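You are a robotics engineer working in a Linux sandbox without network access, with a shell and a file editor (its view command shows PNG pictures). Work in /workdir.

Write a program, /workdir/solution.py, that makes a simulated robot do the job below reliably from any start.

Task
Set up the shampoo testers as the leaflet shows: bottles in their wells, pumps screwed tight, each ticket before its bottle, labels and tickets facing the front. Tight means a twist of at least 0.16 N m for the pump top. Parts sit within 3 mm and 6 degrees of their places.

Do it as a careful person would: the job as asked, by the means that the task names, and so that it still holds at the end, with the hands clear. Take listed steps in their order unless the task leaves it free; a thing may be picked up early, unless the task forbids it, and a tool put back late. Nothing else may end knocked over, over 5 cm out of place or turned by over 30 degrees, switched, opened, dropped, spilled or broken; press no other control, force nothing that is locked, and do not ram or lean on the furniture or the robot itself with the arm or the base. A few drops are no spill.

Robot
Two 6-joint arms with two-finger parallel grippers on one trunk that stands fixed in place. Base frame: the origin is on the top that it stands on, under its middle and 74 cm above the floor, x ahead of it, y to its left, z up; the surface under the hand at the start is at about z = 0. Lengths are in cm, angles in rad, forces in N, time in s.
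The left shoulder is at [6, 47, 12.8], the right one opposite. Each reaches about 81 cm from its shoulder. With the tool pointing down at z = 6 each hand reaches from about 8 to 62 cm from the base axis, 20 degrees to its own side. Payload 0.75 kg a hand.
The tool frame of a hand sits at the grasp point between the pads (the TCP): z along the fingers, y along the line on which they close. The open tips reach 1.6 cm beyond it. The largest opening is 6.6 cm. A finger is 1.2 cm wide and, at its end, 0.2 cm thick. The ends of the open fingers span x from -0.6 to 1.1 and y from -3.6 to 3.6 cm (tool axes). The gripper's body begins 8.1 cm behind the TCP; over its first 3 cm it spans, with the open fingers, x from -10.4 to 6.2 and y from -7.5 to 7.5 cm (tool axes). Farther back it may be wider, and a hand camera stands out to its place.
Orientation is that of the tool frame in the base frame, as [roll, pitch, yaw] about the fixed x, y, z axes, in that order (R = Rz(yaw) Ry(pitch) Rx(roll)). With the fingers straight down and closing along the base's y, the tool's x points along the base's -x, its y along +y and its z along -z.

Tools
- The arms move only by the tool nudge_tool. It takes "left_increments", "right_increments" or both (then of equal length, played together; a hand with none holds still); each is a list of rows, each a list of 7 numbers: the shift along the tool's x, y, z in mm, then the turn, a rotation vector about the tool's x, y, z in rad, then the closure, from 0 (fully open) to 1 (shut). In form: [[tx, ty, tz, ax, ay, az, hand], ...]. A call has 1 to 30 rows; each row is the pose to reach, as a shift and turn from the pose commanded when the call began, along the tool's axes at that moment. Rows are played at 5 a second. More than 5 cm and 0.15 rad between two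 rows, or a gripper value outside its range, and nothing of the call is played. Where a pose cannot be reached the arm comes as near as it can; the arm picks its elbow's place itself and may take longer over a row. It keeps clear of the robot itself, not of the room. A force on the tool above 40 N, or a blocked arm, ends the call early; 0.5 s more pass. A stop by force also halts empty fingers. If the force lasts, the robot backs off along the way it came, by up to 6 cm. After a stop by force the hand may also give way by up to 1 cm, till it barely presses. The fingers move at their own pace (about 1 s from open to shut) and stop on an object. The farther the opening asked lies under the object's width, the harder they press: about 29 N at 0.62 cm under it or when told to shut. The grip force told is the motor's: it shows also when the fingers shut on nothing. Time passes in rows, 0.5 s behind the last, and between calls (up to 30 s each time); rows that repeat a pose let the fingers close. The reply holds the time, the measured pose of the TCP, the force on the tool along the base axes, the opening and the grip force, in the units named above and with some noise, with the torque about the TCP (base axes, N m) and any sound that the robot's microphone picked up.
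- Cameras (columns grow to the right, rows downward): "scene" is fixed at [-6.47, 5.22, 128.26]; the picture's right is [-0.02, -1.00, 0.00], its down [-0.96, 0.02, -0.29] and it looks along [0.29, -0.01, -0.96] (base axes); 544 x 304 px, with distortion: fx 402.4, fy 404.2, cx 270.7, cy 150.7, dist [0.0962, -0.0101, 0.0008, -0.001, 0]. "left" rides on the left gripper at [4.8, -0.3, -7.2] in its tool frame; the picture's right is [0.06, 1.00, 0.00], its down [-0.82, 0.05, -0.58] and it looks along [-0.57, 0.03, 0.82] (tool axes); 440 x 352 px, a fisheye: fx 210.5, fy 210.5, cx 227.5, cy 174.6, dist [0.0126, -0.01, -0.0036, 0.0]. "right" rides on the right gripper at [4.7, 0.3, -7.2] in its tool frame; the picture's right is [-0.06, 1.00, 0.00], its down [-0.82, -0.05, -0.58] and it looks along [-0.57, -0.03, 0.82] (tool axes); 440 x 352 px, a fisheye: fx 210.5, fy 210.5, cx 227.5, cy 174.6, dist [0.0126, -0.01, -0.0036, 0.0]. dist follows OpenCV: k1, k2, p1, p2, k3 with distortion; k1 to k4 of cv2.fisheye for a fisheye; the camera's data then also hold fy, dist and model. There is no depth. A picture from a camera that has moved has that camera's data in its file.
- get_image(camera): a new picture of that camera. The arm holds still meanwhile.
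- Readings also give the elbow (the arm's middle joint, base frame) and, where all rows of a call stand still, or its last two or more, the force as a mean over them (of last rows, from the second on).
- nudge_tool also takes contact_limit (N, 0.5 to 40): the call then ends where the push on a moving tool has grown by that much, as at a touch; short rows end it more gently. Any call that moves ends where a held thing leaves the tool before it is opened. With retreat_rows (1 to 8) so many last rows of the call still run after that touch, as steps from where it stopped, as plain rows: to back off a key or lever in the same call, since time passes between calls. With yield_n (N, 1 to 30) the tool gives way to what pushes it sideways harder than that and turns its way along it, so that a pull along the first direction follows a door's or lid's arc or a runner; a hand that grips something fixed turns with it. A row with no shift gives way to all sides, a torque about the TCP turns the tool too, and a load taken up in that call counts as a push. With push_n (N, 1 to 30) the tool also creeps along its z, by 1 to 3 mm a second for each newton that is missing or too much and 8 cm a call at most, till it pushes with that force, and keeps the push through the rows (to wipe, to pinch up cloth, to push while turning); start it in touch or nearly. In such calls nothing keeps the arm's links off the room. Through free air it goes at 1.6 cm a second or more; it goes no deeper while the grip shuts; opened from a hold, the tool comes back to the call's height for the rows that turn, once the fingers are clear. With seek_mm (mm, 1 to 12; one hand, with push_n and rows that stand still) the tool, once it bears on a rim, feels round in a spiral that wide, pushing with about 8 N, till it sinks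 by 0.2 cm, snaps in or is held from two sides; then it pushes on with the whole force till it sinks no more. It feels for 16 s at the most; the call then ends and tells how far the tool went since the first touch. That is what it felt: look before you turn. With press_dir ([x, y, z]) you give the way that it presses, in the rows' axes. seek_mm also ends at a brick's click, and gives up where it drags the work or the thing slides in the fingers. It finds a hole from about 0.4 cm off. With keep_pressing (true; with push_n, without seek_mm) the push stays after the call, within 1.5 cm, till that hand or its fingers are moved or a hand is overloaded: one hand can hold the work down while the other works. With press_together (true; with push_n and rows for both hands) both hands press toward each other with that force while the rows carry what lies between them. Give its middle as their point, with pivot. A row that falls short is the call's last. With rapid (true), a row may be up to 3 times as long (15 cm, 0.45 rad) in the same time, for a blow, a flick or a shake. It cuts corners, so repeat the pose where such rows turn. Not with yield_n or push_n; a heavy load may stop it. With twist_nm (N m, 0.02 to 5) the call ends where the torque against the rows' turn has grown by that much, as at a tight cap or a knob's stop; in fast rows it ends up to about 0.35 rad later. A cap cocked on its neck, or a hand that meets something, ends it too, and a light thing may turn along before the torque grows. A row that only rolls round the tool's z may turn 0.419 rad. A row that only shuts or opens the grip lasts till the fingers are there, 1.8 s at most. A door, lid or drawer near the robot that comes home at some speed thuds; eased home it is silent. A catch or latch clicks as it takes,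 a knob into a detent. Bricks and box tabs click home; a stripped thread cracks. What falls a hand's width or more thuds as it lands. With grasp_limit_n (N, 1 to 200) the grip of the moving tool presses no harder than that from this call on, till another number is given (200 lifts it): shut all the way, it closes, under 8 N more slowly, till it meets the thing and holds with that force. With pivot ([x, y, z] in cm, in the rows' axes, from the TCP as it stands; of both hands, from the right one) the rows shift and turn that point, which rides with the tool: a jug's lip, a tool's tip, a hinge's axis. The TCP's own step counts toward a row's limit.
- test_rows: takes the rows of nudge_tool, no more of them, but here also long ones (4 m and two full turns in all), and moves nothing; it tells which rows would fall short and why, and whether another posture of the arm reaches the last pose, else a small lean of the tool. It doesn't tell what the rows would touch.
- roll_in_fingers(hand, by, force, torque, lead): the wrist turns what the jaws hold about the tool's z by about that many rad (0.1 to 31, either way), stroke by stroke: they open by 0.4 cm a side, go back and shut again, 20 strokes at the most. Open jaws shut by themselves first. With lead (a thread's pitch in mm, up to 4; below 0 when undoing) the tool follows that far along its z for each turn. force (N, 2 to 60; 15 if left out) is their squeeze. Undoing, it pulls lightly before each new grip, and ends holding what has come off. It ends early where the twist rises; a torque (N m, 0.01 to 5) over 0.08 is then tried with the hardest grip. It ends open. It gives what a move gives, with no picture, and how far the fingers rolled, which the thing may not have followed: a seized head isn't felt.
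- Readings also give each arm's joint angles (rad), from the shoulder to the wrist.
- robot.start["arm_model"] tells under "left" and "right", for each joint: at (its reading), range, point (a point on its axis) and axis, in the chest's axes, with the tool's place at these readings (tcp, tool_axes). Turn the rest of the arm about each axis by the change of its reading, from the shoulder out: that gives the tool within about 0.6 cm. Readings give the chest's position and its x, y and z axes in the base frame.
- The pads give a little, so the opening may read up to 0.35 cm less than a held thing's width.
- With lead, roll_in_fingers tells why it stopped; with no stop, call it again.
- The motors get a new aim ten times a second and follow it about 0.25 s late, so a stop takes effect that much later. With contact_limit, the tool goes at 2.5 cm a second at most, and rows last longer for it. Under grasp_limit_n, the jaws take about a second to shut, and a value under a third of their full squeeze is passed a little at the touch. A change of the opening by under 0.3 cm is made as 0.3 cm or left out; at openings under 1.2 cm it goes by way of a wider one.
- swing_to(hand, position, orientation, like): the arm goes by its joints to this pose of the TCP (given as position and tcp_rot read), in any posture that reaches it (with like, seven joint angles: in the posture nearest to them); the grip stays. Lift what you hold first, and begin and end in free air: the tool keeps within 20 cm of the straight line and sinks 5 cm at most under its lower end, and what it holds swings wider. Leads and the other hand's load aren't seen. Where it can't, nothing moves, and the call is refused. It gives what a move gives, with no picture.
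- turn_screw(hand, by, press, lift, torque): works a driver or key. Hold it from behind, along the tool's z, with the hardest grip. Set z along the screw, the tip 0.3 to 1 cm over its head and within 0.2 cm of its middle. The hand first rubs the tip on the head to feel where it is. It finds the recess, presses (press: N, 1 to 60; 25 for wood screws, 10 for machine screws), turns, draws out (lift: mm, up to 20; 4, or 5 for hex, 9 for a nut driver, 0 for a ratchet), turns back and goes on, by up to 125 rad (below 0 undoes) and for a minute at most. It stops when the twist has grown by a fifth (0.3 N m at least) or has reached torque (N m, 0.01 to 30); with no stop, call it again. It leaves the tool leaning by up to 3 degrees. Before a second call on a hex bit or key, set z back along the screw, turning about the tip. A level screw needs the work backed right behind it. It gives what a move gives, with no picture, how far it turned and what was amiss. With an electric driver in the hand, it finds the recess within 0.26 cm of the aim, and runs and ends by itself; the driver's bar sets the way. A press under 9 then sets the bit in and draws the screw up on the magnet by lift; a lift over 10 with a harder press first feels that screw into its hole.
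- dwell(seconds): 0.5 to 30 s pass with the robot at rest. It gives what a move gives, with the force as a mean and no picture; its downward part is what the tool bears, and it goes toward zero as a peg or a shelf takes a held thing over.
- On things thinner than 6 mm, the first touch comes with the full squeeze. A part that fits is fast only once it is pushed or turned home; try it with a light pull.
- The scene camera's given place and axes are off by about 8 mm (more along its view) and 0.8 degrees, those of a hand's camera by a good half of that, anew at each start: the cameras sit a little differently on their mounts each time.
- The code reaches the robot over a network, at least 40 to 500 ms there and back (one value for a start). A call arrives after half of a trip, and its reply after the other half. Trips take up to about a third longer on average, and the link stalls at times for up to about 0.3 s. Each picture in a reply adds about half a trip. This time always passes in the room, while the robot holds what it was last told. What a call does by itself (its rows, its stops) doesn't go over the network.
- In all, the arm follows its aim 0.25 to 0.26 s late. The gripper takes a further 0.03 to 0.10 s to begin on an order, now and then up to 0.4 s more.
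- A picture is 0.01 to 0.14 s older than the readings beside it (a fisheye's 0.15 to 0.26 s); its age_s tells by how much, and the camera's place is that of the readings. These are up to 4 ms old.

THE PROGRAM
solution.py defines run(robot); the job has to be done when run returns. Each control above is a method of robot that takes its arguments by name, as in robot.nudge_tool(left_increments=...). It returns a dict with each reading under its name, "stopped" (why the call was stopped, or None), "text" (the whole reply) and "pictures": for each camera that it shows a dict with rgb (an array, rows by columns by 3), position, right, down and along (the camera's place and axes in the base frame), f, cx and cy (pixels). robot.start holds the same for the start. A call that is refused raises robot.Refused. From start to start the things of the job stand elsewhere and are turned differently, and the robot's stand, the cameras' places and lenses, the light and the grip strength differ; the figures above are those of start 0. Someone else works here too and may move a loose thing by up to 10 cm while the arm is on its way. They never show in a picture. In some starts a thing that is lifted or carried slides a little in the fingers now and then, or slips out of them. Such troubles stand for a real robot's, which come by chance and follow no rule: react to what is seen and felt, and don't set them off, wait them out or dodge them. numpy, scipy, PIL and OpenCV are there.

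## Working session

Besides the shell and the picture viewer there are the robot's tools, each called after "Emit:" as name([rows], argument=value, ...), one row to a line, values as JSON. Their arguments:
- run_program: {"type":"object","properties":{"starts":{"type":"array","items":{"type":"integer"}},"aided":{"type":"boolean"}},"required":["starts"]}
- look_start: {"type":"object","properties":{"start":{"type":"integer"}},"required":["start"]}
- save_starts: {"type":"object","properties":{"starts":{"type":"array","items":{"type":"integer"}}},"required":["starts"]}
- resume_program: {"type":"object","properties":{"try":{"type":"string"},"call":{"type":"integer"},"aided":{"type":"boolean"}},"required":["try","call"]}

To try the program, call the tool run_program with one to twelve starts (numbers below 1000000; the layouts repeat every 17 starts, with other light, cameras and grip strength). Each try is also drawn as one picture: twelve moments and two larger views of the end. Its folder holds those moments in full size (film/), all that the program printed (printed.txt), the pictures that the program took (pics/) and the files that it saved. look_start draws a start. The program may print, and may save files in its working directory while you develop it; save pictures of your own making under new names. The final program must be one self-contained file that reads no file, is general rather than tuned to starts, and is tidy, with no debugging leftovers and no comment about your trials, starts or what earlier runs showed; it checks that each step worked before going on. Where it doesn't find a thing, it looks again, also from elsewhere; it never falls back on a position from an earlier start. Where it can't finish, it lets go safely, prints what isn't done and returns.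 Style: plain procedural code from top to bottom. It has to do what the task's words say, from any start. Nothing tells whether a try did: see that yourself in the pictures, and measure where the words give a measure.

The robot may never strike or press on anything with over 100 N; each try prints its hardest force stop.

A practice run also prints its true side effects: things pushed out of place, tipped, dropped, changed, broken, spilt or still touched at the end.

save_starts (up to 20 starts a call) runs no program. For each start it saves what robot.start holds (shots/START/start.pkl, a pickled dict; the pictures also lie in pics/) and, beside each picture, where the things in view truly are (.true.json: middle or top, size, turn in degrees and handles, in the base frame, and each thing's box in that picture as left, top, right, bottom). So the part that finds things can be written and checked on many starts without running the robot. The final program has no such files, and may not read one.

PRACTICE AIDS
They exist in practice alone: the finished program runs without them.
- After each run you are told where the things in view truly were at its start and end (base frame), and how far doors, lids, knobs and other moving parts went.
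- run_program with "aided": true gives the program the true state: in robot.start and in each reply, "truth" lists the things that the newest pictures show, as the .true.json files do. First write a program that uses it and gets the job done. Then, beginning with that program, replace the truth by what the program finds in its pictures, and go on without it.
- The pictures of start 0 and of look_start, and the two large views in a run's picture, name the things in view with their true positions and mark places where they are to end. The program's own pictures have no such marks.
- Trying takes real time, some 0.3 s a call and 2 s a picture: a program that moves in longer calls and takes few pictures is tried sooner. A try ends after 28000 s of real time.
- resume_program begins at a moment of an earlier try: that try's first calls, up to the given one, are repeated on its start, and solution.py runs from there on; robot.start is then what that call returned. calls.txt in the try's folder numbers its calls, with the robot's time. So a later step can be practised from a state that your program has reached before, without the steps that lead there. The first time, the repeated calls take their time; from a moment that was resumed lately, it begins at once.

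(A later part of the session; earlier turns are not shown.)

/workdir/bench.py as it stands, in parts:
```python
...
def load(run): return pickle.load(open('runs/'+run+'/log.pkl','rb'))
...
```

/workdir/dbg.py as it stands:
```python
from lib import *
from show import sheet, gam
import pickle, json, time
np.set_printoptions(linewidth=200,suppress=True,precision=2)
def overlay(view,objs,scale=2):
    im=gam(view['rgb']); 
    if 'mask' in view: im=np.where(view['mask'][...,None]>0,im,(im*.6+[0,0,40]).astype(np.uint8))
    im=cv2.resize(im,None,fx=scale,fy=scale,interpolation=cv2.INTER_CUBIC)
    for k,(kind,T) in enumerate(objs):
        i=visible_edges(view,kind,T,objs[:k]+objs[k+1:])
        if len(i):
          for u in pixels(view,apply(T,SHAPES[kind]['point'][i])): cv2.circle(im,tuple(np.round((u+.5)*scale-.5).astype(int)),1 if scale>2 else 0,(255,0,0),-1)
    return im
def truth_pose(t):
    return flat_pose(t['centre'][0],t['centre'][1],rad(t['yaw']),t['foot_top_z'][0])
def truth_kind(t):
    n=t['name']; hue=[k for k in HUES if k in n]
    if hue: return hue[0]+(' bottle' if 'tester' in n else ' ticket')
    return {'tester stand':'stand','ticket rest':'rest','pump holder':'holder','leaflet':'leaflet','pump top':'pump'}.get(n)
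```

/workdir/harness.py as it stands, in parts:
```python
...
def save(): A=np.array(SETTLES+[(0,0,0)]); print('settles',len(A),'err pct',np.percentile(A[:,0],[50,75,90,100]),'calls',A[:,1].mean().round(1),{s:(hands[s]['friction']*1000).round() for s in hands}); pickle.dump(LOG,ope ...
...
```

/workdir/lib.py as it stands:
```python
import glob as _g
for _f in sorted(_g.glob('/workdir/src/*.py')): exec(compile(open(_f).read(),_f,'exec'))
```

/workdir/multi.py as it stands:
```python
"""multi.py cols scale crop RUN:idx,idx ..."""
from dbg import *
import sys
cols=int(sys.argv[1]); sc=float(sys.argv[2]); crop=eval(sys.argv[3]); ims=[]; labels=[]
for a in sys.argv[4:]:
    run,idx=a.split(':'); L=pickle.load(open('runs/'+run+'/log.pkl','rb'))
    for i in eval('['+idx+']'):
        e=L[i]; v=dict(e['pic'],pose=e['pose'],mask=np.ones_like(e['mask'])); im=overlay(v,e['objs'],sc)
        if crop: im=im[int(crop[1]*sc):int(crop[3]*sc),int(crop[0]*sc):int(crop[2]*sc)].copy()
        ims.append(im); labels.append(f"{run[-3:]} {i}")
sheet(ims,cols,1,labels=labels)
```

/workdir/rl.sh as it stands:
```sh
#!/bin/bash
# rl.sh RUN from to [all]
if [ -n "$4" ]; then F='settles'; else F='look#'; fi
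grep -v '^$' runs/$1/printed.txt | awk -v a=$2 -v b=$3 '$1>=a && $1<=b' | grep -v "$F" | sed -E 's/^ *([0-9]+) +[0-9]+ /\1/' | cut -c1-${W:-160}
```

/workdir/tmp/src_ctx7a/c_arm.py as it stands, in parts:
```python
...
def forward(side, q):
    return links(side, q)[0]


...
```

```bash
cd /workdir && ./rl.sh 039_start45 608 712 all | sed 's/est\[/\[/' ; ls runs/039_start45 runs/039_start45/film | head -60 | tr '\n' ' '
```

```text
608   lower 0 -> False 0.74 Fz 9.6
613   look#108 pump 3:69/83~0.5,7 [-0.32 0.02 10.40 yaw-119 tilt7] 
613 tighten pump 3
618  look#109 stand:91/159 almond b:96/31~0.2,2 pump 3:47/24~0.2,1 [9.54 2.24 1.21 yaw-0 tilt3] true[9.55 1.75 foot0.8 yaw-1 tilt0]
618  see_nozzle True [1.05 0.35 9.  ] [-0.37 -0.18 10.35] yaw-128 sum0.2 true[yaw-119 top14.8 tilt7]
621  look#110 stand:85/183 almond b:80/21 pump 3:87/66~0.3,11 [9.58 2.31 1.18 yaw-1 tilt4] true[9.55 1.75 foot0.8 yaw-1 tilt0]
627  roll 3.30@0.13 did 3.30 False z13.51 Mz0.05 open2.96 g23.8
633  look#111 stand:88/227 almond b:94/36 pump 3:30/24! [9.52 2.30 1.24 yaw-1 tilt4] true[9.45 1.73 foot0.8 yaw-1 tilt0]
633  see_nozzle False [ 1.23  0.4  -3.  ] [-0.27  0.05 10.21] yaw53 sum3.5 true[yaw38 top14.0 tilt0]
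636  look#112 stand:88/227 almond b:81/30 pump 3:67/24~0.3,4 [9.50 2.27 1.27 yaw-1 tilt4] true[9.45 1.73 foot0.8 yaw-1 tilt0]
636  see_nozzle True [ 1.24  0.38 12.  ] [-0.01  0.15 10.07] yaw41 sum3.7 true[yaw38 top14.0 tilt0]
640  look#113 stand:87/197 almond b:85/21 pump 3:76/53~0.4,3 [9.52 2.33 1.26 yaw-2 tilt4] true[9.45 1.73 foot0.8 yaw-1 tilt0]
645  roll 3.30@0.13 did 3.29 False z12.65 Mz0.07 open3.01 g23.7
651  look#114 stand:90/214 almond b:93/37 pump 3:60/24 [9.54 2.37 1.28 yaw-3 tilt4] true[9.55 1.75 foot0.8 yaw-5 tilt0]
651  see_nozzle True [ 1.31  0.47 -3.  ] [0.01 0.14 9.6 ] yaw-146 sum6.9 true[yaw-150 top13.8 tilt0]
655  look#115 stand:89/226 almond b:88/22 pump 3:82/63~0.2,1 [9.59 2.37 1.28 yaw-4 tilt4] true[9.55 1.75 foot0.8 yaw-5 tilt0]
656  settle 0.26 [-0.    0.2  -0.15]
659  roll 3.30@0.13 did 3.29 False z12.78 Mz0.11 open3.01 g24.1
665  look#116 stand:90/217 almond b:92/37 pump 3:72/24 [9.57 2.37 1.30 yaw-5 tilt4] true[9.55 1.75 foot0.8 yaw-6 tilt0]
665  see_nozzle True [1.25 0.41 0.  ] [0.03 0.12 9.38] yaw26 sum10.2 true[yaw21 top13.6 tilt0]
669  look#117 stand:90/246 almond b:86/39~0.2,1 pump 3:74/47 [9.60 2.17 1.32 yaw-5 tilt3] true[9.55 1.75 foot0.8 yaw-6 tilt0]
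670  settle 0.35 [-0.04 -0.06 -0.33]
676  settle 0.49 [ 0.06 -0.04 -0.48]
678  roll 3.30@0.13 did 3.29 False z13.10 Mz0.09 open3.01 g24.3
684  look#118 stand:87/227 almond b:94/37 pump 3:63/23 [9.57 2.23 1.34 yaw-5 tilt3] true[9.55 1.75 foot0.8 yaw-4 tilt0]
684  see_nozzle True [ 1.27  0.4  -3.  ] [0.03 0.11 9.24] yaw-160 sum13.4 true[yaw-167 top13.5 tilt0]
688  look#119 stand:90/253 almond b:91/46~0.5,3 pump 3:73/51~0.2,1 [9.51 1.76 1.30 yaw-4 tilt0] true[9.55 1.75 foot0.8 yaw-4 tilt0]
693  roll 3.30@0.13 did 2.47 True z12.45 Mz0.03 open3.01 g24.0
695  roll 1.20@0.22 did 0.19 True z12.49 Mz0.02 open3.01 g24.1
696  roll 0.25@0.33 did 0.23 False z12.49 Mz0.32 open2.91 g23.9
698  look#120 stand:70/167 almond b:99/20 [9.46 1.88 1.31 yaw-5 tilt0] true[9.55 1.75 foot1.0 yaw-6 tilt0]
699  roll -0.10@0.13 did -0.09 False z12.92 Mz-0.01 open2.91 g23.5
701  look#121 stand:76/172 almond b:89/20 [9.47 1.92 1.31 yaw1 tilt0] true[9.54 1.85 foot1.4 yaw-1 tilt0]
707  look#122 stand:85/225 almond b:48/38 pump 3:28/21! [9.46 1.95 1.31 yaw-0 tilt0] true[11.53 3.44 foot3.4 yaw2 tilt0]
707  see_nozzle False [   1.33    1.21 -102.  ] [0.01 0.06 9.06] yaw34 sum16.3 
710  look#123 stand:83/207 almond b:26/38! pump 3:48/24~0.2,3 [9.46 1.95 1.31 yaw-0 tilt0] true[11.53 3.44 foot3.4 yaw2 tilt0]
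710  see_nozzle False [  1.32   1.04 -99.  ] [-0.11 -0.03  9.08] yaw34 sum16.3 
710  lose pump 3 -> None 
710 tighten -> False 
710 inspect 
runs/039_start45: calls.txt cp_115.pkl cp_144.pkl cp_173.pkl cp_206.pkl cp_237.pkl cp_266.pkl cp_298.pkl cp_347.pkl cp_444.pkl cp_491.pkl cp_562.pkl cp_613.pkl cp_734.pkl cp_842.pkl film film.png log.pkl moves.pkl pics printed.txt solution.py  runs/039_start45/film: 00_0s.png 01_52s.png 02_97s.png 03_199s.png 04_322s.png 05_496s.png 06_681s.png 07_895s.png 08_1115s.png 09_1380s.png 10_1705s.png 11_1894s.png 
```

```bash
cd /workdir && cat > mv.py <<'E'
import sys,pickle,numpy as np
from lib import *
np.set_printoptions(linewidth=200,suppress=True,precision=0)
M=pickle.load(open('runs/'+sys.argv[1]+'/moves.pkl','rb')); a,b=int(sys.argv[2]),int(sys.argv[3])
for e in M:
    if a<=e['n']<=b:
        s=e['side']; P=lambda q: np.round(forward(s,q)[:3,3],2).tolist()
        print(e['n'],s[0],e['who'][1:3],len(e['cmd']),'cmd',P(e['cmd'][-1]),'got',P(e['after']),'dq',(e['after']-e['cmd'][-1]-e['sag'])*1000,'way',e['way'],'b',e['bias']*1000,'F',np.array(e['F']),(e['stopped'] or '')[:20], 'q',np.round(e['after'],2).tolist() if len(sys.argv)>4 else '')
E
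python mv.py 039_start45 688 708 q; sed -n 690,708p runs/039_start45/calls.txt | cut -c1-150
```

```text
688 l ['slide', 'reach'] 3 cmd [37.34, 0.03, 16.7] got [37.5, 0.41, 15.65] dq [ -7. -13.   3.   2.   6.  -6.] way [ 1.  1. -1. -1. -1.  1.] b [0. 0. 0. 0. 0. 0.] F [-4.  8. -2.]  q [1.0, 0.8, 0.56, -0.05, 1.72, 1.04]
689 l ['slide', 'reach'] 8 cmd [37.31, 0.07, 13.52] got [37.44, 0.31, 12.44] dq [ -5. -12.   2.   3.  -1.   4.] way [ 1.  1. -1. -1.  1. -1.] b [0. 0. 0. 0. 0. 0.] F [-4.  6. -1.]  q [1.0, 0.86, 0.56, -0.05, 1.72, 1.04]
690 l ['grip_collar', 'tighten'] 2 cmd [37.31, 0.07, 13.52] got [37.4, 0.28, 12.37] dq [-4. -7. -5.  2.  4.  5.] way [ 1.  1. -1. -1.  1. -1.] b [0. 0. 0. 0. 0. 0.] F [-4.  7. -0.]  q [1.0, 0.86, 0.55, -0.05, 1.73, 1.04]
691 l ['roll_hand', 'roll_'] 30 cmd [37.47, 0.18, 13.74] got [37.3, 0.36, 12.35] dq [ -0.  -3.  -6.   2.  11. 832.] way [ 0.  0.  0. -0. -0. -0.] b [0. 0. 0. 0. 0. 0.] F [-5.  8. -4.] stopped in row 22 (l q [1.0, 0.86, 0.57, -0.05, 1.72, -1.43]
693 l ['roll_hand', 'roll_'] 30 cmd [37.37, 0.25, 13.94] got [37.44, 0.43, 12.36] dq [  -2.    3.  -10.   -2.    8. 1015.] way [ 0.  0.  0.  0.  0. -0.] b [0. 0. 0. 0. 0. 0.] F [-3.  7. -5.] stopped in row 6 (le q [1.0, 0.86, 0.56, -0.05, 1.73, -1.62]
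695 l ['roll_hand', 'roll_'] 15 cmd [37.5, 0.33, 14.07] got [37.57, 0.46, 12.4] dq [-2. -2.  4. -2. -5. 15.] way [ 0.  0.  0.  0.  0. -0.] b [0. 0. 0. 0. 0. 0.] F [ 5. -8.  4.]  q [0.99, 0.86, 0.56, -0.05, 1.72, -1.85]
698 l ['roll_hand', 'roll_'] 8 cmd [37.63, 0.37, 14.11] got [37.58, 0.42, 12.85] dq [ -0.   2. -19.   1.  13.  -8.] way [0. 0. 0. 0. 0. 0.] b [0. 0. 0. 0. 0. 0.] F [ 0.  0. -1.]  q [0.99, 0.86, 0.54, -0.05, 1.74, -1.76]
701 l ['relax', 'leave_collar'] 3 cmd [37.63, 0.34, 14.54] got [37.59, 0.42, 12.64] dq [-0.  1.  5. -0. -4.  0.] way [0. 0. 0. 0. 0. 0.] b [0. 0. 0. 0. 0. 0.] F [ 4. -6. -0.]  q [0.99, 0.86, 0.55, -0.05, 1.73, -1.76]
702 l ['leave_collar', 'tighten'] 2 cmd [37.63, 0.34, 14.54] got [37.56, 0.46, 12.64] dq [ 0. -2. 10. -1. -5.  0.] way [0. 0. 0. 0. 0. 0.] b [0. 0. 0. 0. 0. 0.] F [ 2. -3. -1.]  q [0.99, 0.86, 0.55, -0.05, 1.73, -1.76]
703 l ['slide', 'leave_collar'] 7 cmd [37.98, 0.58, 18.99] got [37.78, 0.28, 16.57] dq [ 6. 13. -0. -0. -3. -1.] way [-1. -1. -1.  0. -1.  0.] b [0. 0. 0. 0. 0. 0.] F [ 4. -7.  1.]  q [0.99, 0.79, 0.55, -0.05, 1.71, -1.76]
704 l ['go_to', 'go_'] 8 cmd [34.43, 1.05, 25.38] got [34.88, 0.86, 23.34] dq [ -8.  22. -23.   2.  12.   0.] way [ 1. -1.  1. -1.  1. -1.] b [0. 0. 0. 0. 0. 0.] F [ 4. -8.  3.]  q [1.11, 0.65, 0.61, -0.27, 1.74, -2.0]
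707 l ['go_to', 'go_'] 6 cmd [34.16, 0.75, 25.31] got [34.53, 0.6, 23.38] dq [ -7.  15. -14.   2.   8.   5.] way [ 1. -1.  1. -1. -1. -1.] b [0. 0. 0. 0. 0. 0.] F [ 2. -3.  1.]  q [1.13, 0.65, 0.62, -0.32, 1.73, -2.09]
690 1523.6 s nudge_tool
691 1525.2 s nudge_tool
692 1534.6 s nudge_tool
693 1535.5 s swing_to
694 1538.2 s nudge_tool
695 1539.2 s swing_to
696 1544.1 s nudge_tool
697 1545.4 s dwell
698 1545.6 s get_image
699 1548.6 s nudge_tool
700 1549.9 s dwell
701 1550.1 s get_image
702 1551.7 s nudge_tool
703 1553.1 s nudge_tool
704 1555.3 s nudge_tool
705 1557.7 s nudge_tool
706 1559.0 s dwell
707 1559.2 s get_image
708 1561.7 s nudge_tool
```

```bash
cd /workdir && python multi.py 4 1.1 "None" 039_start45:119,120,121,122
```

```text
(no output)
```

View /workdir/tmp/a.png

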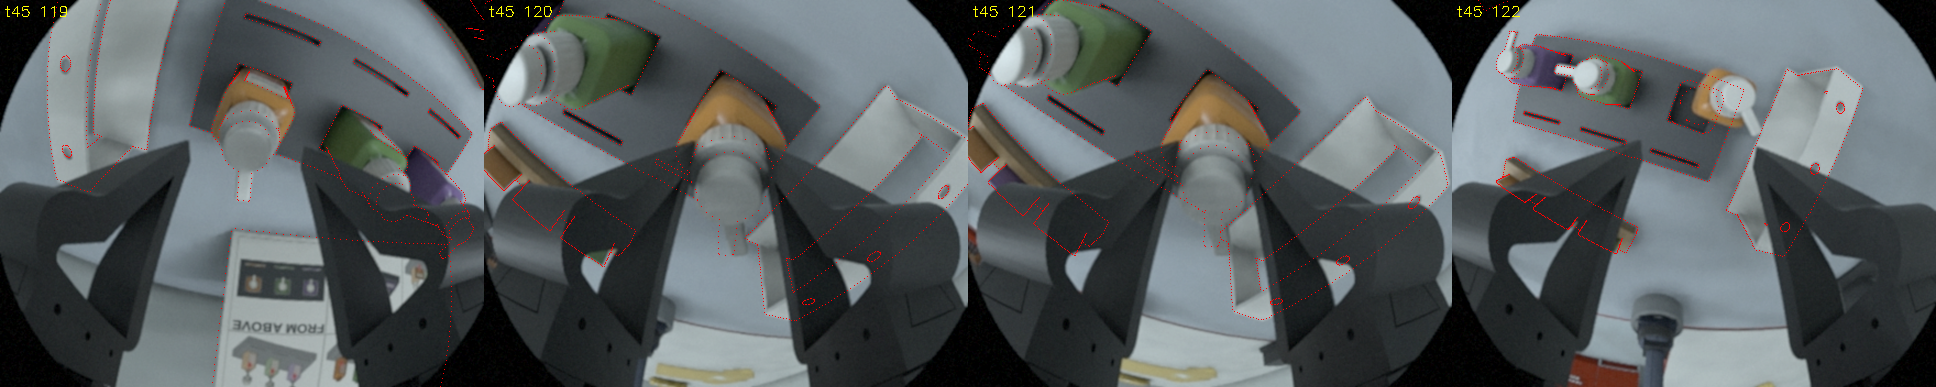

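```bash
cd /workdir && ./rl.sh 039_start46 420 720 all | sed 's/est\[/\[/' | grep -v 'stand:[0-9]*/[0-9]*!\? *$' | tail -75
```

```text
465  roll 3.30@0.13 did 3.29 False z13.66 Mz0.01 open2.99 g26.8
471  look#84 stand:84/218 olive bo:85/35 pump 2:75/25 [0.09 1.92 1.15 yaw-2 tilt1] true[0.07 1.90 foot0.8 yaw-3 tilt0]
471  see_nozzle True [ 1.28  0.54 -6.  ] [ 0.16  0.17 10.19] yaw-149 sum3.0 true[yaw-152 top14.7 tilt7]
475  look#85 stand:67/266 olive bo:98/28 pump 2:85/52 [0.07 1.98 1.17 yaw-2 tilt1] true[0.07 1.90 foot0.8 yaw-3 tilt0]
480  roll 3.30@0.13 did 3.29 False z13.66 Mz0.05 open3.03 g26.8
484  go_to off 0.76 [ 0.01 -0.11 -0.75]
486  look#86 stand:85/223 olive bo:86/32 pump 2:89/25~0.4,4 [0.03 1.98 1.18 yaw-1 tilt1] true[-0.03 1.90 foot0.8 yaw-1 tilt0]
486  see_nozzle True [1.27 0.53 6.  ] [-0.05 -0.01 10.01] yaw16 sum6.4 true[yaw20 top14.0 tilt0]
490  look#87 stand:67/222 olive bo:90/28 pump 2:77/65~0.3,5 [0.01 2.05 1.19 yaw-1 tilt1] true[-0.03 1.90 foot0.8 yaw-1 tilt0]
494  roll 3.30@0.13 did 3.29 False z12.88 Mz0.08 open2.99 g27.0
500  look#88 stand:84/231 olive bo:85/36~0.1,3 pump 2:88/24 [0.03 2.01 1.19 yaw-4 tilt2] true[0.07 1.80 foot0.8 yaw-6 tilt0]
500  see_nozzle True [ 1.32  0.49 -6.  ] [-0.01  0.04  9.64] yaw-163 sum9.6 true[yaw-168 top13.8 tilt0]
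504  look#89 stand:69/217 olive bo:91/30 pump 2:88/54 [0.03 2.04 1.20 yaw-5 tilt2] true[0.07 1.80 foot0.8 yaw-6 tilt0]
508  roll 3.30@0.13 did 3.30 False z12.72 Mz0.04 open3.01 g27.3
512  go_to off 0.65 [ 0.18 -0.01 -0.62]
514  look#90 stand:88/229 olive bo:85/36 pump 2:92/25 [0.01 2.01 1.20 yaw-5 tilt2] true[-0.03 1.80 foot0.8 yaw-5 tilt0]
514  see_nozzle True [1.26 0.51 3.  ] [0.   0.01 9.46] yaw5 sum13.0 true[yaw3 top13.6 tilt0]
518  look#91 stand:69/189 olive bo:97/33 pump 2:79/53 [-0.00 2.05 1.21 yaw-4 tilt2] true[-0.03 1.80 foot0.8 yaw-5 tilt0]
522  roll 3.30@0.13 did 3.30 False z12.46 Mz0.06 open2.99 g26.9
528  look#92 stand:87/220 olive bo:87/37 pump 2:94/23 [-0.00 2.03 1.21 yaw-5 tilt2] true[-0.03 1.80 foot0.8 yaw-5 tilt0]
528  see_nozzle True [ 1.29  0.48 -3.  ] [-0.01  0.01  9.22] yaw-179 sum16.2 true[yaw176 top13.5 tilt0]
532  look#93 stand:67/201 olive bo:91/34 pump 2:85/39 [-0.00 2.06 1.22 yaw-5 tilt2] true[-0.03 1.80 foot0.8 yaw-5 tilt0]
537  roll 3.30@0.13 did 2.58 True z12.24 Mz0.0 open2.99 g26.8
539  roll 1.20@0.22 did 0.10 True z12.23 Mz0.02 open2.99 g27.0
540  roll 0.25@0.33 did 0.24 False z12.24 Mz0.28 open2.92 g26.7
542  look#94 stand:82/294 olive bo:85/53 [0.03 1.93 1.21 yaw-6 tilt2] true[0.07 1.80 foot0.8 yaw-6 tilt0]
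543  roll -0.10@0.13 did -0.10 False z12.23 Mz-0.04 open2.92 g27.5
545  look#95 stand:85/276 olive bo:92/54~0.2,1 [-0.04 1.73 1.14 yaw-0 tilt1] true[-0.03 1.80 foot0.8 yaw-1 tilt0]
551  look#96 stand:87/217 olive bo:58/33~0.0,4 pump 2:24/22! [0.00 1.74 1.13 yaw2 tilt3] true[-2.13 1.96 foot1.0 yaw0 tilt47]
551  see_nozzle False [   0.49    0.43 -162.  ] [0.   0.01 9.18] yaw14 sum19.1 
554  look#97 stand:84/219 olive bo:43/38! pump 2:26/24! [0.00 1.74 1.13 yaw2 tilt3] true[-2.13 1.96 foot1.0 yaw0 tilt47]
554  see_nozzle False [   0.46    0.44 -171.  ] [0.   0.01 9.18] yaw14 sum19.1 
557  look#98 stand:85/218 olive bo:48/38 pump 2:27/22! [0.01 1.74 1.11 yaw2 tilt4] true[-2.13 1.96 foot1.0 yaw0 tilt47]
557  see_nozzle False [   0.49    0.43 -168.  ] [0.   0.01 9.18] yaw14 sum19.1 
557  lose pump 2 -> None 
557 tighten -> False 
557 inspect 
560  look#99 stand:77/214 fig bott:74/25 [-9.57 1.77 1.15 yaw0 tilt1] true[-9.63 1.83 foot0.8 yaw0 tilt2]
563  look#100 stand:68/261 olive bo:51/56~0.3,17 [-0.16 1.71 1.35 yaw5 tilt14] true[-2.13 1.96 foot1.0 yaw0 tilt47]
566  look#101 stand:67/177 almond b:96/51 [9.39 1.77 1.08 yaw0 tilt1] true[9.47 1.87 foot0.8 yaw0 tilt0]
569  look#102 stand:77/230 fig tick:92/26 
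572  look#103 stand:74/162 olive ti:71/27 
575  look#104 stand:92/216 almond t:97/23 
575 put_in_place fig bottle stand
575 put_in_place olive bottle stand
575  plan_move olive bottle stand -> <right tilt15 w4.3 c1.5 final> 
575  pick_up olive bottle <right tilt15 w4.3 c1.5 final>
580   look#105 stand:63/193! olive bo:25/80! [-0.16 1.71 1.35 yaw5 tilt14] true[-2.13 1.96 foot1.0 yaw0 tilt47]
580   lose olive bottle -> None 
581  pick_up -> False 
598  recheck_fixtures  -> None 
598  find_fallen olive bottle True 0.73 [35.45  3.29  8.62] [-0.01 -0.74 -0.67] (43s)
598  study olive bottle
601   look#111 stand:77/141 olive bo:69/54~0.2,4 
604   look#112 stand:70/212 olive bo:77/58~0.2,3 
607   look#113 stand:74/166 olive bo:87/58 
610   look#114 stand:84/189 olive bo:62/60 
613   look#115 stand:81/182 olive bo:70/56~0.3,0 
616   look#116 stand:68/155 olive bo:62/57 
619   look#117 stand:82/226 olive bo:58/58~0.2,0 
619  study -> False 
619  find olive bottle -> False 
661  recheck_fixtures  -> None 
661  find_fallen olive bottle True 0.67 [35.39  3.25  8.62] [-0.01 -0.75 -0.67] (35s)
661  study olive bottle
664   look#118 stand:69/128 olive bo:90/47 
667   look#119 stand:57/199! olive bo:81/56 
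670   look#120 stand:90/194 olive bo:64/60~0.2,3 
673   look#121 stand:77/221 olive bo:77/58~0.4,3 
676   look#122 stand:72/162 olive bo:89/47~0.4,2 
679   look#123 stand:82/272 olive bo:84/55~0.3,4 
682   look#124 stand:86/136 olive bo:27/57! 
685   look#125 stand:81/223 olive bo:76/66~0.1,5 
685  study -> False 
685  find olive bottle -> False 
```

```bash
cd /workdir && python mv.py 039_start46 536 552 && sed -n 544,552p runs/039_start46/calls.txt && cat > solution.py <<'E'
from PIL import Image
def run(robot):
    s=robot.start
    print({k:v for k,v in s.items() if 'right' in k and 'arm' not in k})
    print(s['text'][:600])
    r=robot.get_image(camera='right'); Image.fromarray(r['pictures']['right']['rgb']).save('a.png')
    r=robot.get_image(camera='left'); Image.fromarray(r['pictures']['left']['rgb']).save('b.png')
    r=robot.dwell(seconds=1); print(r['text'][:900])
E
```

```text
537 r ['roll_hand', 'roll_'] 30 cmd [35.4, -0.86, 13.77] got [35.33, -1.01, 12.28] dq [   -0.    -1.    -1.    -1.     2. -1104.] way [0. 0. 0. 0. 0. 0.] b [0. 0. 0. 0. 0. 0.] F [-1. -3.  0.] stopped in row 5 (ri q 
539 r ['roll_hand', 'roll_'] 14 cmd [35.42, -0.87, 13.85] got [35.43, -1.04, 12.3] dq [ -1.  -1.   1.  -2.  -1. -14.] way [0. 0. 0. 0. 0. 0.] b [0. 0. 0. 0. 0. 0.] F [-1. -4. -0.]  q 
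542 r ['roll_hand', 'roll_'] 9 cmd [35.52, -0.92, 13.9] got [35.45, -0.95, 12.29] dq [ 0.  1. -1.  2. -3.  2.] way [ 0.  0.  0.  0.  0. -0.] b [0. 0. 0. 0. 0. 0.] F [3. 6. 2.]  q 
545 r ['relax', 'leave_collar'] 3 cmd [35.53, -0.83, 13.88] got [35.42, -1.03, 12.29] dq [-0. -1.  3. -0.  2. -0.] way [ 0.  0.  0.  0.  0. -0.] b [0. 0. 0. 0. 0. 0.] F [-1.  0. -0.]  q 
546 r ['leave_collar', 'tighten'] 2 cmd [35.53, -0.83, 13.88] got [35.42, -1.01, 12.3] dq [-0. -3.  5.  1. -1. -1.] way [ 0.  0.  0.  0.  0. -0.] b [0. 0. 0. 0. 0. 0.] F [-2. -1. -1.]  q 
547 r ['slide', 'leave_collar'] 7 cmd [34.97, -0.65, 17.45] got [35.02, -0.94, 16.39] dq [ -5. -15.  10.   3.  -0.  -1.] way [ 1.  1. -1.  1.  1. -0.] b [0. 0. 0. 0. 0. 0.] F [-6. -8. -3.]  q 
548 r ['go_to', 'go_'] 14 cmd [36.67, -3.86, 25.85] got [36.85, -3.56, 23.74] dq [  3.  18. -11.  -1.   8.  -4.] way [-1. -1. -1.  1.  1.  1.] b [0. 0. 0. 0. 0. 0.] F [5. 8. 3.]  q 
551 r ['go_to', 'go_'] 5 cmd [37.2, -4.44, 23.9] got [37.2, -4.24, 23.04] dq [  3.  -5. -12.   2.   3.   3.] way [-1.  1.  1.  1.  1. -1.] b [0. 0. 0. 0. 0. 0.] F [2. 2. 3.]  q 
544 1249.5 s dwell
545 1249.8 s get_image
546 1251.7 s nudge_tool
547 1253.1 s nudge_tool
548 1255.3 s nudge_tool
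549 1259.0 s nudge_tool
550 1260.3 s dwell
551 1260.7 s get_image
552 1263.0 s nudge_tool
```

Emit:
resume_program(try="039_start46", call=548, aided=true)

```text
start 46: the program ran to its end; ended at 1258 s after 3 calls; force stops 0; side effects: ts pump0 is still touched; picture: runs/040_start46/film.png
truly, at the start (base frame, cm): tester stand middle [33.7, -1.3, 1.7], turned -91.0 degrees; wild fig tester middle [36.3, 27.2, 5.3], turned -70.0 degrees; wild fig ticket middle [23.2, -2.6, 3.1], turned -88.0 degrees; olive leaf tester middle [48.1, 24.8, 5.3], turned -141.0 degrees; olive leaf ticket middle [23.4, -10.1, 3.1], turned -88.0 degrees; almond tester middle [28.9, 19.4, 5.3], turned -8.0 degrees; almond ticket middle [23.0, 4.9, 3.1], turned -88.0 degrees; pump top middle [22.6, -31.5, 1.5], turned 76.0 degrees; pump top middle [13.5, -17.0, 1.3], turned 171.0 degrees; pump top middle [48.0, 1.5, 1.3], turned 93.0 degrees; pump holder middle [32.9, -28.1, 4.9], turned -93.0 degrees; ticket rest middle [23.2, -2.6, 1.1], turned -88.0 degrees; leaflet middle [63.3, -4.8, 13.3], turned -94.0 degrees; lane divider middle [36.5, 37.0, 5.9], turned 0.0 degrees; divider rest middle [36.5, 37.0, 1.5], turned 0.0 degrees
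truly, at the end (base frame, cm): tester stand middle [33.7, -1.3, 1.7], turned -91.0 degrees; wild fig tester middle [35.7, 8.1, 6.1], turned -90.0 degrees; wild fig ticket middle [23.2, -2.6, 3.1], turned -88.0 degrees; olive leaf tester middle [35.6, -1.4, 8.2], turned -92.0 degrees; olive leaf ticket middle [23.4, -10.1, 3.1], turned -88.0 degrees; almond tester middle [35.4, -10.8, 6.1], turned -91.0 degrees; almond ticket middle [23.0, 4.9, 3.1], turned -88.0 degrees; pump top middle [35.0, -1.3, 9.8], turned -64.0 degrees; pump top middle [35.3, 7.6, 7.6], turned -36.0 degrees; pump top middle [50.3, 13.7, 1.3], turned -30.0 degrees; ticket rest middle [23.2, -2.6, 1.1], turned -88.0 degrees; new bud box middle [28.0, 48.2, 3.8], turned 86.0 degrees; leaflet middle [63.3, -4.8, 13.3], turned -94.0 degrees; new bud box middle [36.8, 48.2, 3.8], turned -93.0 degrees; lane divider middle [36.5, 37.0, 5.9], turned 0.0 degrees; pump holder middle [32.9, -28.1, 4.9], turned -93.0 degrees
{'right_position': [35.01, -0.93, 16.37], 'right_tcp_rot': [3.093, -0.009, -2.871], 'right_force': [-5.6, -8.0, -2.5], 'right_mean force': [-5.36, -7.78, -3.06], 'right_wrist_torque': [0.02, -0.09, 0.0], 'right_opening': 4.83, 'right_gripper_force': 0.0, 'right_joint angles': [0.993, 0.726, 0.0, 0.677, 0.044, 1.714, 0.73], 'right_elbow': [19.31, -26.62, 31.31], "right joints allow a turn about the tool's z of": [2.269, -3.665]}
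clock: 1255.3
left_position: [19.95, 45.2, 26.85]
left_tcp_rot: [3.142, 0.025, -3.096]
left_force: [-0.1, 0.1, -0.2]
left_mean force: [0.12, -0.05, 0.12]
left_wrist_torque: [0.01, 0.01, -0.01]
left_opening: 4.83
left_gripper_force: 0.0
left_joint angles: [0.136, -0.724, 0.0, 2.039, -0.005, 1.805, 0.178]
left_elbow: [-9.31, 49.11, 39.19]
right_position: [35.01, -0.93, 16.37]
right_tcp_rot: [3.093, -0.009, -2.871]
right_force: [-5.6, -8.0, -2.5]
right_mean force: [-5.36, -7.78, -3.06]
right_wrist_torque: [0.02, -0.09, 0.0]
right_opening: 4.83
right_gripper_force: 0.0
right_joint angles: [0.993, 
clock: 1258.3
left_position: [19.95, 45.2, 26.85]
left_tcp_rot: [3.142, 0.025, -3.096]
left_force: [0.5, 0.4, -0.6]
left_mean force: [0.04, -0.26, 0.1]
left_wrist_torque: [0.0, -0.01, -0.02]
left_opening: 4.83
left_gripper_force: 0.0
left_joint angles: [0.136, -0.724, 0.0, 2.039, -0.005, 1.805, 0.178]
left_elbow: [-9.31, 49.11, 39.19]
right_position: [35.01, -0.89, 16.38]
right_tcp_rot: [3.093, -0.009, -2.871]
right_force: [-5.1, -6.4, -2.3]
right_mean force: [-4.94, -7.05, -2.72]
right_wrist_torque: [0.09, -0.05, -0.03]
right_opening: 4.83
right_gripper_force: 0.1
right_joint angles: [0.993, 0.726, 0.0, 0.675, 0.044, 1.714, 0.73]
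right_elbow: [19.31, -26.62, 31.31]
chest position: [-0.01, -0.01, 12.8]
chest axes: [[1.0, 0.0, 0.0], [0.0, 1.0, 0.0], [0.0, 0.0, 1.0]]
```

```bash
cd /workdir && python -c "
from PIL import Image
a=Image.open('runs/040_start46/a.png').crop((120,30,340,280)).resize((660,750),Image.LANCZOS); a.save('tmp/a.png')"; sed -n 1,80p src/f_room.py
```

```text
# ---------------------------------------------------------------- free room and paths
# A path is a list of joint vectors. Obstacles are boxes with rounded upright edges.

ROBOT_BOXES = [(shift(*centre), np.array([r, r, height]), r) for centre, r, height in [
    ((0, 0, 0), 4.5, 120), ((0, 0, 0), 5.5, 5), ((6, 47, 0), 11, 2.5), ((6, -47, 0), 11, 2.5),
    ((6, 47, 0), 7, 8), ((6, -47, 0), 7, 8)]]
PARKED = {side: pose(DOWN, (20, -45 * MIRROR[side], 27)) for side in MIRROR}


def room_of(boxes):
    frames, half, rounding = (np.array(column) for column in zip(*boxes))
    half[:, :2] -= rounding[:, None]
    return dict(back=inv(frames)[:, :3], half=half, rounding=rounding)


OWN_BASE = {side: room_of([(shift(*SHOULDER[side][:2]), [8.6, 8.6, 4.6], 8.6)]) for side in MIRROR}


def boxes_of(names):
    return [(place(name) @ local, half, r) for name in names
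            for local, half, r in SHAPES[nodes[name]['kind']]['boxes']]


def obstacles(side, but=()):
    """All that this arm could meet, but for the named things and what it holds itself."""
    boxes = ROBOT_BOXES + belief['clutter'] + boxes_of(
        name for name in things() if name not in but and nodes[name]['parent'] != side)
    other = OTHER[side]
    arm = arm_spheres(other, inverse(other, PARKED[other]), FULL_OPENING)
    return dict(room_of(boxes), arm=arm[-14:])


def gaps(spheres, room):
    """The distance of each sphere from the nearest box."""
    local = room['back'][:, :, :3] @ spheres[:, :3].T + room['back'][:, :, 3:]
    x, y, z = (abs(local) - room['half'][:, :, None]).transpose(1, 0, 2)
    across = (np.hypot(np.maximum(x, 0), np.maximum(y, 0)) + np.minimum(np.maximum(x, y), 0)
              - room['rounding'][:, None])
    distance = (np.hypot(np.maximum(across, 0), np.maximum(z, 0))
                + np.minimum(np.maximum(across, z), 0))
    return distance.min(0) - spheres[:, 3]


FILLINGS = {
    'pump': np.array([[0, 0, z, .2] for z in np.linspace(TUBE_TIP + .2, -2, 8)]
                     + [[0, 0, -1, .46], [0, 0, .9, 1.55], [0, 0, 2.4, 1.15], [0, -2.6, 2.9, .35]]),
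    'bottle': np.array([[x, y, z, 1] for x in (-1.16, 1.16) for y in (-1.16, 1.16)
                        for z in (1, 2.7, 4.4, 6, 7.6)] + [[0, 0, 9.4, 1.1]]),
    'ticket': np.array([[x, 0, z, .15] for x in np.linspace(-2.85, 2.85, 7)
                        for z in np.linspace(.15, 5.05, 6)])}


def family(name):
    return next(word for word in FILLINGS if word in name)


def filling(name, T):
    """Spheres that fill a part in this pose."""
    spheres = FILLINGS[family(name)]
    return np.c_[apply(T, spheres[:, :3]), spheres[:, 3]]


def load_of(side):
    return next((name for name in things() if nodes[name]['parent'] == side), None)


def load_spheres(side):
    """The held thing's spheres in the tool's frame, or None."""
    name = load_of(side)
    return filling(name, nodes[name]['T']) if name else None


def sphere_gap(A, B):
    return (norm(A[:, None, :3] - B[:, :3], axis=2) - A[:, 3:] - B[:, 3]).min()


def clearance(side, q, opening, room, load=None):
    """The least gap round the arm. Fingertips and load may come close to the top."""
```

View /workdir/tmp/a.png

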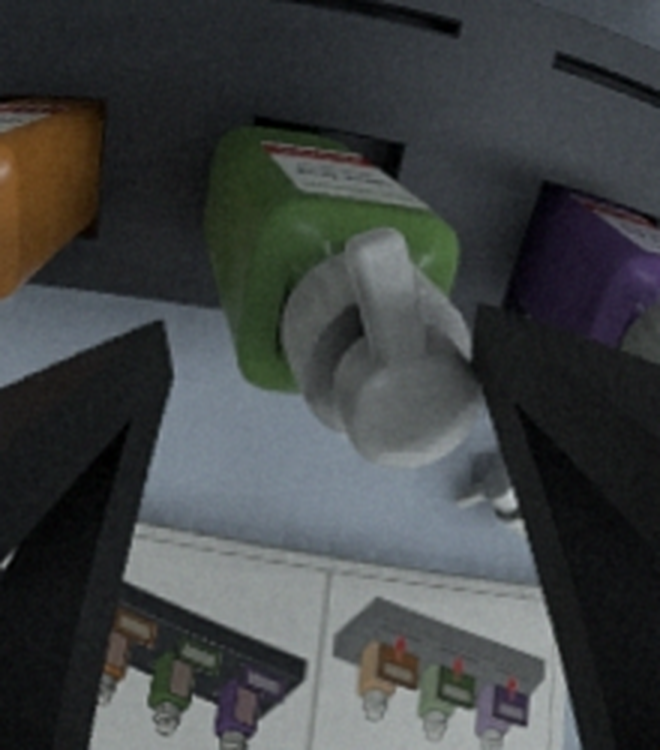

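```bash
cd /workdir && cat > solution.py <<'E'
from PIL import Image
import numpy as np
def run(robot):
    ims=[]
    def shot(tag):
        r=robot.get_image(camera='right'); ims.append(r['pictures']['right']['rgb'][30:250,140:320])
        d=robot.dwell(seconds=.5)
        print(tag,d['right_position'],d['right_opening'],d['right_force'],[(t['name'][:9],t['centre'],t['tilt'],t['yaw']) for t in r['truth'] if 'olive leaf tester' in t['name'] or ('pump' in t['name'] and abs(t['centre'][1]+1)<3)])
    shot('held')
    cl=1-4.8/6.6
    robot.nudge_tool(right_increments=[[0,0,0,0,0,0,cl]]*2); shot('open')
    for k in range(4):
        robot.nudge_tool(right_increments=[[0,0,-5,0,0,0,cl],[0,0,-10,0,0,0,cl]]); shot('up')
    Image.fromarray(np.hstack(ims)).resize((180*len(ims)*3//2,330),Image.LANCZOS).save('a.png')
E
```

```text
(no output)
```

Emit:
resume_program(try="039_start46", call=546, aided=true)

```text
start 46: the program ran to its end; ended at 1269 s after 17 calls; force stops 0; side effects: none; picture: runs/041_start46/film.png
truly, at the start (base frame, cm): tester stand middle [33.7, -1.3, 1.7], turned -91.0 degrees; wild fig tester middle [36.3, 27.2, 5.3], turned -70.0 degrees; wild fig ticket middle [23.2, -2.6, 3.1], turned -88.0 degrees; olive leaf tester middle [48.1, 24.8, 5.3], turned -141.0 degrees; olive leaf ticket middle [23.4, -10.1, 3.1], turned -88.0 degrees; almond tester middle [28.9, 19.4, 5.3], turned -8.0 degrees; almond ticket middle [23.0, 4.9, 3.1], turned -88.0 degrees; pump top middle [22.6, -31.5, 1.5], turned 76.0 degrees; pump top middle [13.5, -17.0, 1.3], turned 171.0 degrees; pump top middle [48.0, 1.5, 1.3], turned 93.0 degrees; pump holder middle [32.9, -28.1, 4.9], turned -93.0 degrees; ticket rest middle [23.2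, -2.6, 1.1], turned -88.0 degrees; leaflet middle [63.3, -4.8, 13.3], turned -94.0 degrees; lane divider middle [36.5, 37.0, 5.9], turned 0.0 degrees; divider rest middle [36.5, 37.0, 1.5], turned 0.0 degrees
truly, at the end (base frame, cm): tester stand middle [33.7, -1.3, 1.7], turned -91.0 degrees; wild fig tester middle [35.7, 8.1, 6.1], turned -90.0 degrees; wild fig ticket middle [23.2, -2.6, 3.1], turned -88.0 degrees; olive leaf tester middle [35.7, -1.9, 8.3], turned -90.0 degrees; olive leaf ticket middle [23.4, -10.1, 3.1], turned -88.0 degrees; almond tester middle [35.4, -10.8, 6.1], turned -91.0 degrees; almond ticket middle [23.0, 4.9, 3.1], turned -88.0 degrees; pump top middle [35.0, -1.8, 9.9], turned -63.0 degrees; pump top middle [35.3, 7.6, 7.6], turned -36.0 degrees; pump top middle [50.3, 13.7, 1.3], turned -30.0 degrees; ticket rest middle [23.2, -2.6, 1.1], turned -88.0 degrees; new bud box middle [28.0, 48.2, 3.8], turned 86.0 degrees; leaflet middle [63.3, -4.8, 13.3], turned -94.0 degrees; new bud box middle [36.8, 48.2, 3.8], turned -93.0 degrees; lane divider middle [36.5, 37.0, 5.9], turned 0.0 degrees; pump holder middle [32.9, -28.1, 4.9], turned -93.0 degrees
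held [35.42, -1.02, 12.3] 2.92 [-1.5, -0.2, 0.1] [('olive lea', [35.5, -1.4, 6.1], 0, -92.0), ('pump top', [34.8, -1.7, 7.6], 0, -65.0)]
open [35.42, -0.99, 12.31] 4.83 [0.1, -1.1, -1.4] [('olive lea', [35.6, -1.7, 6.2], 5, -91.0), ('pump top', [35.0, -2.2, 7.8], 5, -64.0)]
up [35.36, -1.12, 12.93] 4.83 [-3.7, -4.0, -3.6] [('olive lea', [35.6, -1.8, 6.8], 6, -91.0), ('pump top', [34.9, -2.3, 8.3], 6, -64.0)]
up [35.34, -1.1, 14.26] 4.83 [-4.4, -5.6, -4.6] [('olive lea', [35.6, -1.9, 8.2], 5, -91.0), ('pump top', [34.9, -2.4, 9.7], 5, -64.0)]
up [35.29, -1.2, 15.49] 4.83 [-4.3, -5.3, -2.4] [('olive lea', [35.6, -1.9, 8.3], 15, -90.0), ('pump top', [35.0, -1.8, 9.9], 15, -62.0)]
up [35.34, -1.18, 16.83] 4.83 [-4.9, -8.2, -2.7] [('olive lea', [35.7, -1.9, 8.3], 15, -90.0), ('pump top', [35.0, -1.8, 9.9], 15, -63.0)]
```

```bash
cd /workdir && grep -h -B2 -A0 'roll 0.[0-9]*@0.33' runs/03[5-9]_start*/printed.txt | grep 'roll' | awk '{printf "%s %s %s %s %s | ", $4,$6,$7,$9,$10; if ($4 ~ /0.33/) print ""}'
```

```text
3.30@0.13 2.70 True Mz0.02 open2.98 | 1.20@0.22 0.14 True Mz0.01 open2.98 | 0.25@0.33 0.23 False Mz0.3 open2.96 | 
3.13@0.13 0.03 True Mz0.05 open3.02 | 1.20@0.22 0.22 True Mz0.0 open2.98 | 0.25@0.33 0.23 False Mz0.34 open2.96 | 
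3.02@0.13 0.25 True Mz-0.01 open2.98 | 1.20@0.22 0.14 True Mz-0.01 open2.98 | 0.25@0.33 0.23 False Mz0.35 open2.94 | 
3.30@0.13 2.70 True Mz-0.05 open3.0 | 1.08@0.22 0.11 True Mz-0.04 open3.0 | 0.25@0.33 0.23 False Mz0.35 open2.96 | 
3.10@0.13 2.95 True Mz0.01 open3.0 | 0.34@0.22 0.17 True Mz0.0 open2.96 | 0.25@0.33 0.19 True Mz-0.07 open2.96 | 
3.30@0.13 2.89 True Mz-0.01 open2.93 | 1.20@0.22 0.10 True Mz-0.02 open2.93 | 0.25@0.33 0.23 False Mz0.33 open2.93 | 
3.17@0.13 0.03 True Mz0.01 open3.0 | 1.20@0.22 0.29 True Mz0.01 open2.96 | 0.25@0.33 0.24 False Mz0.35 open2.96 | 
3.21@0.13 1.01 True Mz0.02 open2.98 | 1.20@0.22 0.07 True Mz0.03 open2.98 | 0.25@0.33 0.23 False Mz0.35 open2.98 | 
3.30@0.13 2.56 True Mz0.03 open3.0 | 1.20@0.22 0.15 True Mz0.0 open3.0 | 0.25@0.33 0.23 False Mz0.28 open2.98 | 
3.30@0.13 0.52 True Mz0.02 open2.93 | 1.20@0.22 0.12 True Mz0.04 open2.88 | 0.25@0.33 0.24 False Mz0.35 open2.76 | 
3.08@0.13 2.99 True Mz0.04 open3.0 | 0.29@0.22 0.10 True Mz0.0 open3.0 | 0.25@0.33 0.19 True Mz0.01 open3.0 | 
3.17@0.13 2.81 True Mz0.02 open3.0 | 0.56@0.22 0.11 True Mz-0.03 open3.0 | 0.25@0.33 0.05 True Mz0.0 open3.0 | 
3.30@0.13 2.67 True Mz0.02 open2.96 | 1.15@0.22 0.06 True Mz0.0 open2.96 | 0.25@0.33 0.13 True Mz0.01 open2.96 | 
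3.16@0.13 0.32 True Mz-0.03 open3.02 | 1.20@0.22 0.34 True Mz-0.02 open2.98 | 0.25@0.33 0.23 False Mz0.35 open2.97 | 
3.30@0.13 2.78 True Mz0.03 open2.93 | 1.20@0.22 0.13 True Mz-0.02 open2.93 | 0.25@0.33 0.23 False Mz0.34 open2.94 | 
3.30@0.13 2.57 True Mz0.0 open3.01 | 1.20@0.22 0.28 True Mz-0.03 open2.98 | 0.25@0.33 0.24 False Mz0.06 open2.9 | 
3.28@0.13 3.24 True Mz-0.01 open2.99 | 0.23@0.22 0.03 True Mz0.0 open2.99 | 0.25@0.33 0.24 False Mz0.32 open2.99 | 
3.30@0.13 2.63 True Mz-0.01 open2.99 | 1.20@0.22 0.06 True Mz-0.04 open2.99 | 0.25@0.33 0.23 False Mz0.3 open2.96 | 
3.30@0.13 2.80 True Mz0.06 open2.99 | 1.20@0.22 0.04 True Mz0.01 open2.96 | 0.25@0.33 0.23 True Mz0.15 open2.89 | 
3.21@0.13 0.82 True Mz0.02 open2.99 | 1.20@0.22 0.15 True Mz-0.06 open2.99 | 0.25@0.33 0.23 False Mz0.4 open2.92 | 
3.20@0.13 2.56 True Mz-0.01 open2.99 | 0.84@0.22 0.12 True Mz-0.03 open2.99 | 0.25@0.33 0.13 True Mz-0.04 open2.99 | 
3.25@0.13 0.34 True Mz0.01 open3.0 | 1.20@0.22 0.12 True Mz0.02 open3.0 | 0.25@0.33 0.23 False Mz0.3 open2.98 | 
3.30@0.13 2.66 True Mz0.02 open3.0 | 1.20@0.22 0.09 True Mz-0.01 open2.98 | 0.25@0.33 0.24 False Mz0.37 open2.96 | 
3.30@0.13 2.59 True Mz0.0 open3.0 | 1.20@0.22 0.24 True Mz0.0 open2.98 | 0.25@0.33 0.21 True Mz0.07 open2.96 | 
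3.20@0.13 0.12 True Mz0.0 open3.01 | 1.20@0.22 0.08 True Mz0.03 open3.01 | 0.25@0.33 0.24 False Mz0.09 open2.93 | 
3.30@0.13 2.63 True Mz-0.01 open3.01 | 1.20@0.22 0.36 True Mz-0.01 open2.91 | 0.25@0.33 0.20 True Mz0.08 open2.93 | 
3.30@0.13 2.47 True Mz0.03 open3.01 | 1.20@0.22 0.19 True Mz0.02 open3.01 | 0.25@0.33 0.23 False Mz0.32 open2.91 | 
3.30@0.13 3.05 True Mz0.0 open2.91 | 1.04@0.22 0.07 True Mz0.04 open2.91 | 0.25@0.33 0.04 True Mz-0.01 open2.92 | 
3.30@0.13 2.58 True Mz0.0 open2.99 | 1.20@0.22 0.10 True Mz0.02 open2.99 | 0.25@0.33 0.24 False Mz0.28 open2.92 | 
3.30@0.13 2.45 True Mz0.04 open3.0 | 1.20@0.22 0.21 True Mz-0.05 open3.0 | 0.25@0.33 0.23 False Mz0.31 open2.96 | 
3.30@0.13 2.56 True Mz0.0 open3.0 | 1.20@0.22 0.10 True Mz-0.04 open3.0 | 0.25@0.33 0.24 False Mz0.35 open2.96 | 
3.30@0.13 2.74 True Mz0.0 open3.0 | 1.08@0.22 0.10 True Mz0.02 open3.0 | 0.25@0.33 0.23 True Mz0.04 open2.96 | 
3.30@0.13 3.00 True Mz0.06 open2.96 | 1.20@0.22 0.11 True Mz0.02 open2.96 | 0.25@0.33 0.24 False Mz0.18 open2.92 | 
3.13@0.13 0.94 True Mz0.01 open3.0 | 1.20@0.22 0.15 True Mz-0.01 open3.0 | 0.25@0.33 0.23 False Mz0.36 open2.96 | 
3.13@0.13 2.91 True Mz-0.03 open3.0 | 0.42@0.22 0.11 True Mz0.02 open3.0 | 0.25@0.33 0.23 False Mz0.31 open3.0 | 
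3.16@0.13 0.64 True Mz0.03 open3.0 | 1.20@0.22 0.07 True Mz0.0 open3.0 | 0.25@0.33 0.15 True Mz0.03 open3.0 | 
3.18@0.13 3.10 True Mz0.01 open3.0 | 0.29@0.22 0.06 True Mz0.0 open3.0 | 0.25@0.33 0.07 True Mz0.13 open3.0 | 
3.22@0.13 0.40 True Mz-0.01 open3.0 | 1.20@0.22 0.06 True Mz0.0 open3.0 | 0.25@0.33 0.12 True Mz0.02 open3.0 | 
3.30@0.13 2.74 True Mz-0.02 open2.98 | 1.20@0.22 0.09 True Mz0.0 open2.98 | 0.25@0.33 0.05 True Mz0.01 open2.98 | 
3.30@0.13 2.80 True Mz0.04 open2.98 | 1.20@0.22 0.11 True Mz0.0 open2.98 | 0.25@0.33 0.25 False Mz0.29 open2.93 | 
3.30@0.13 2.54 True Mz0.01 open2.98 | 1.20@0.22 0.14 True Mz0.01 open2.98 | 0.25@0.33 0.16 True Mz0.0 open2.98 | 
```

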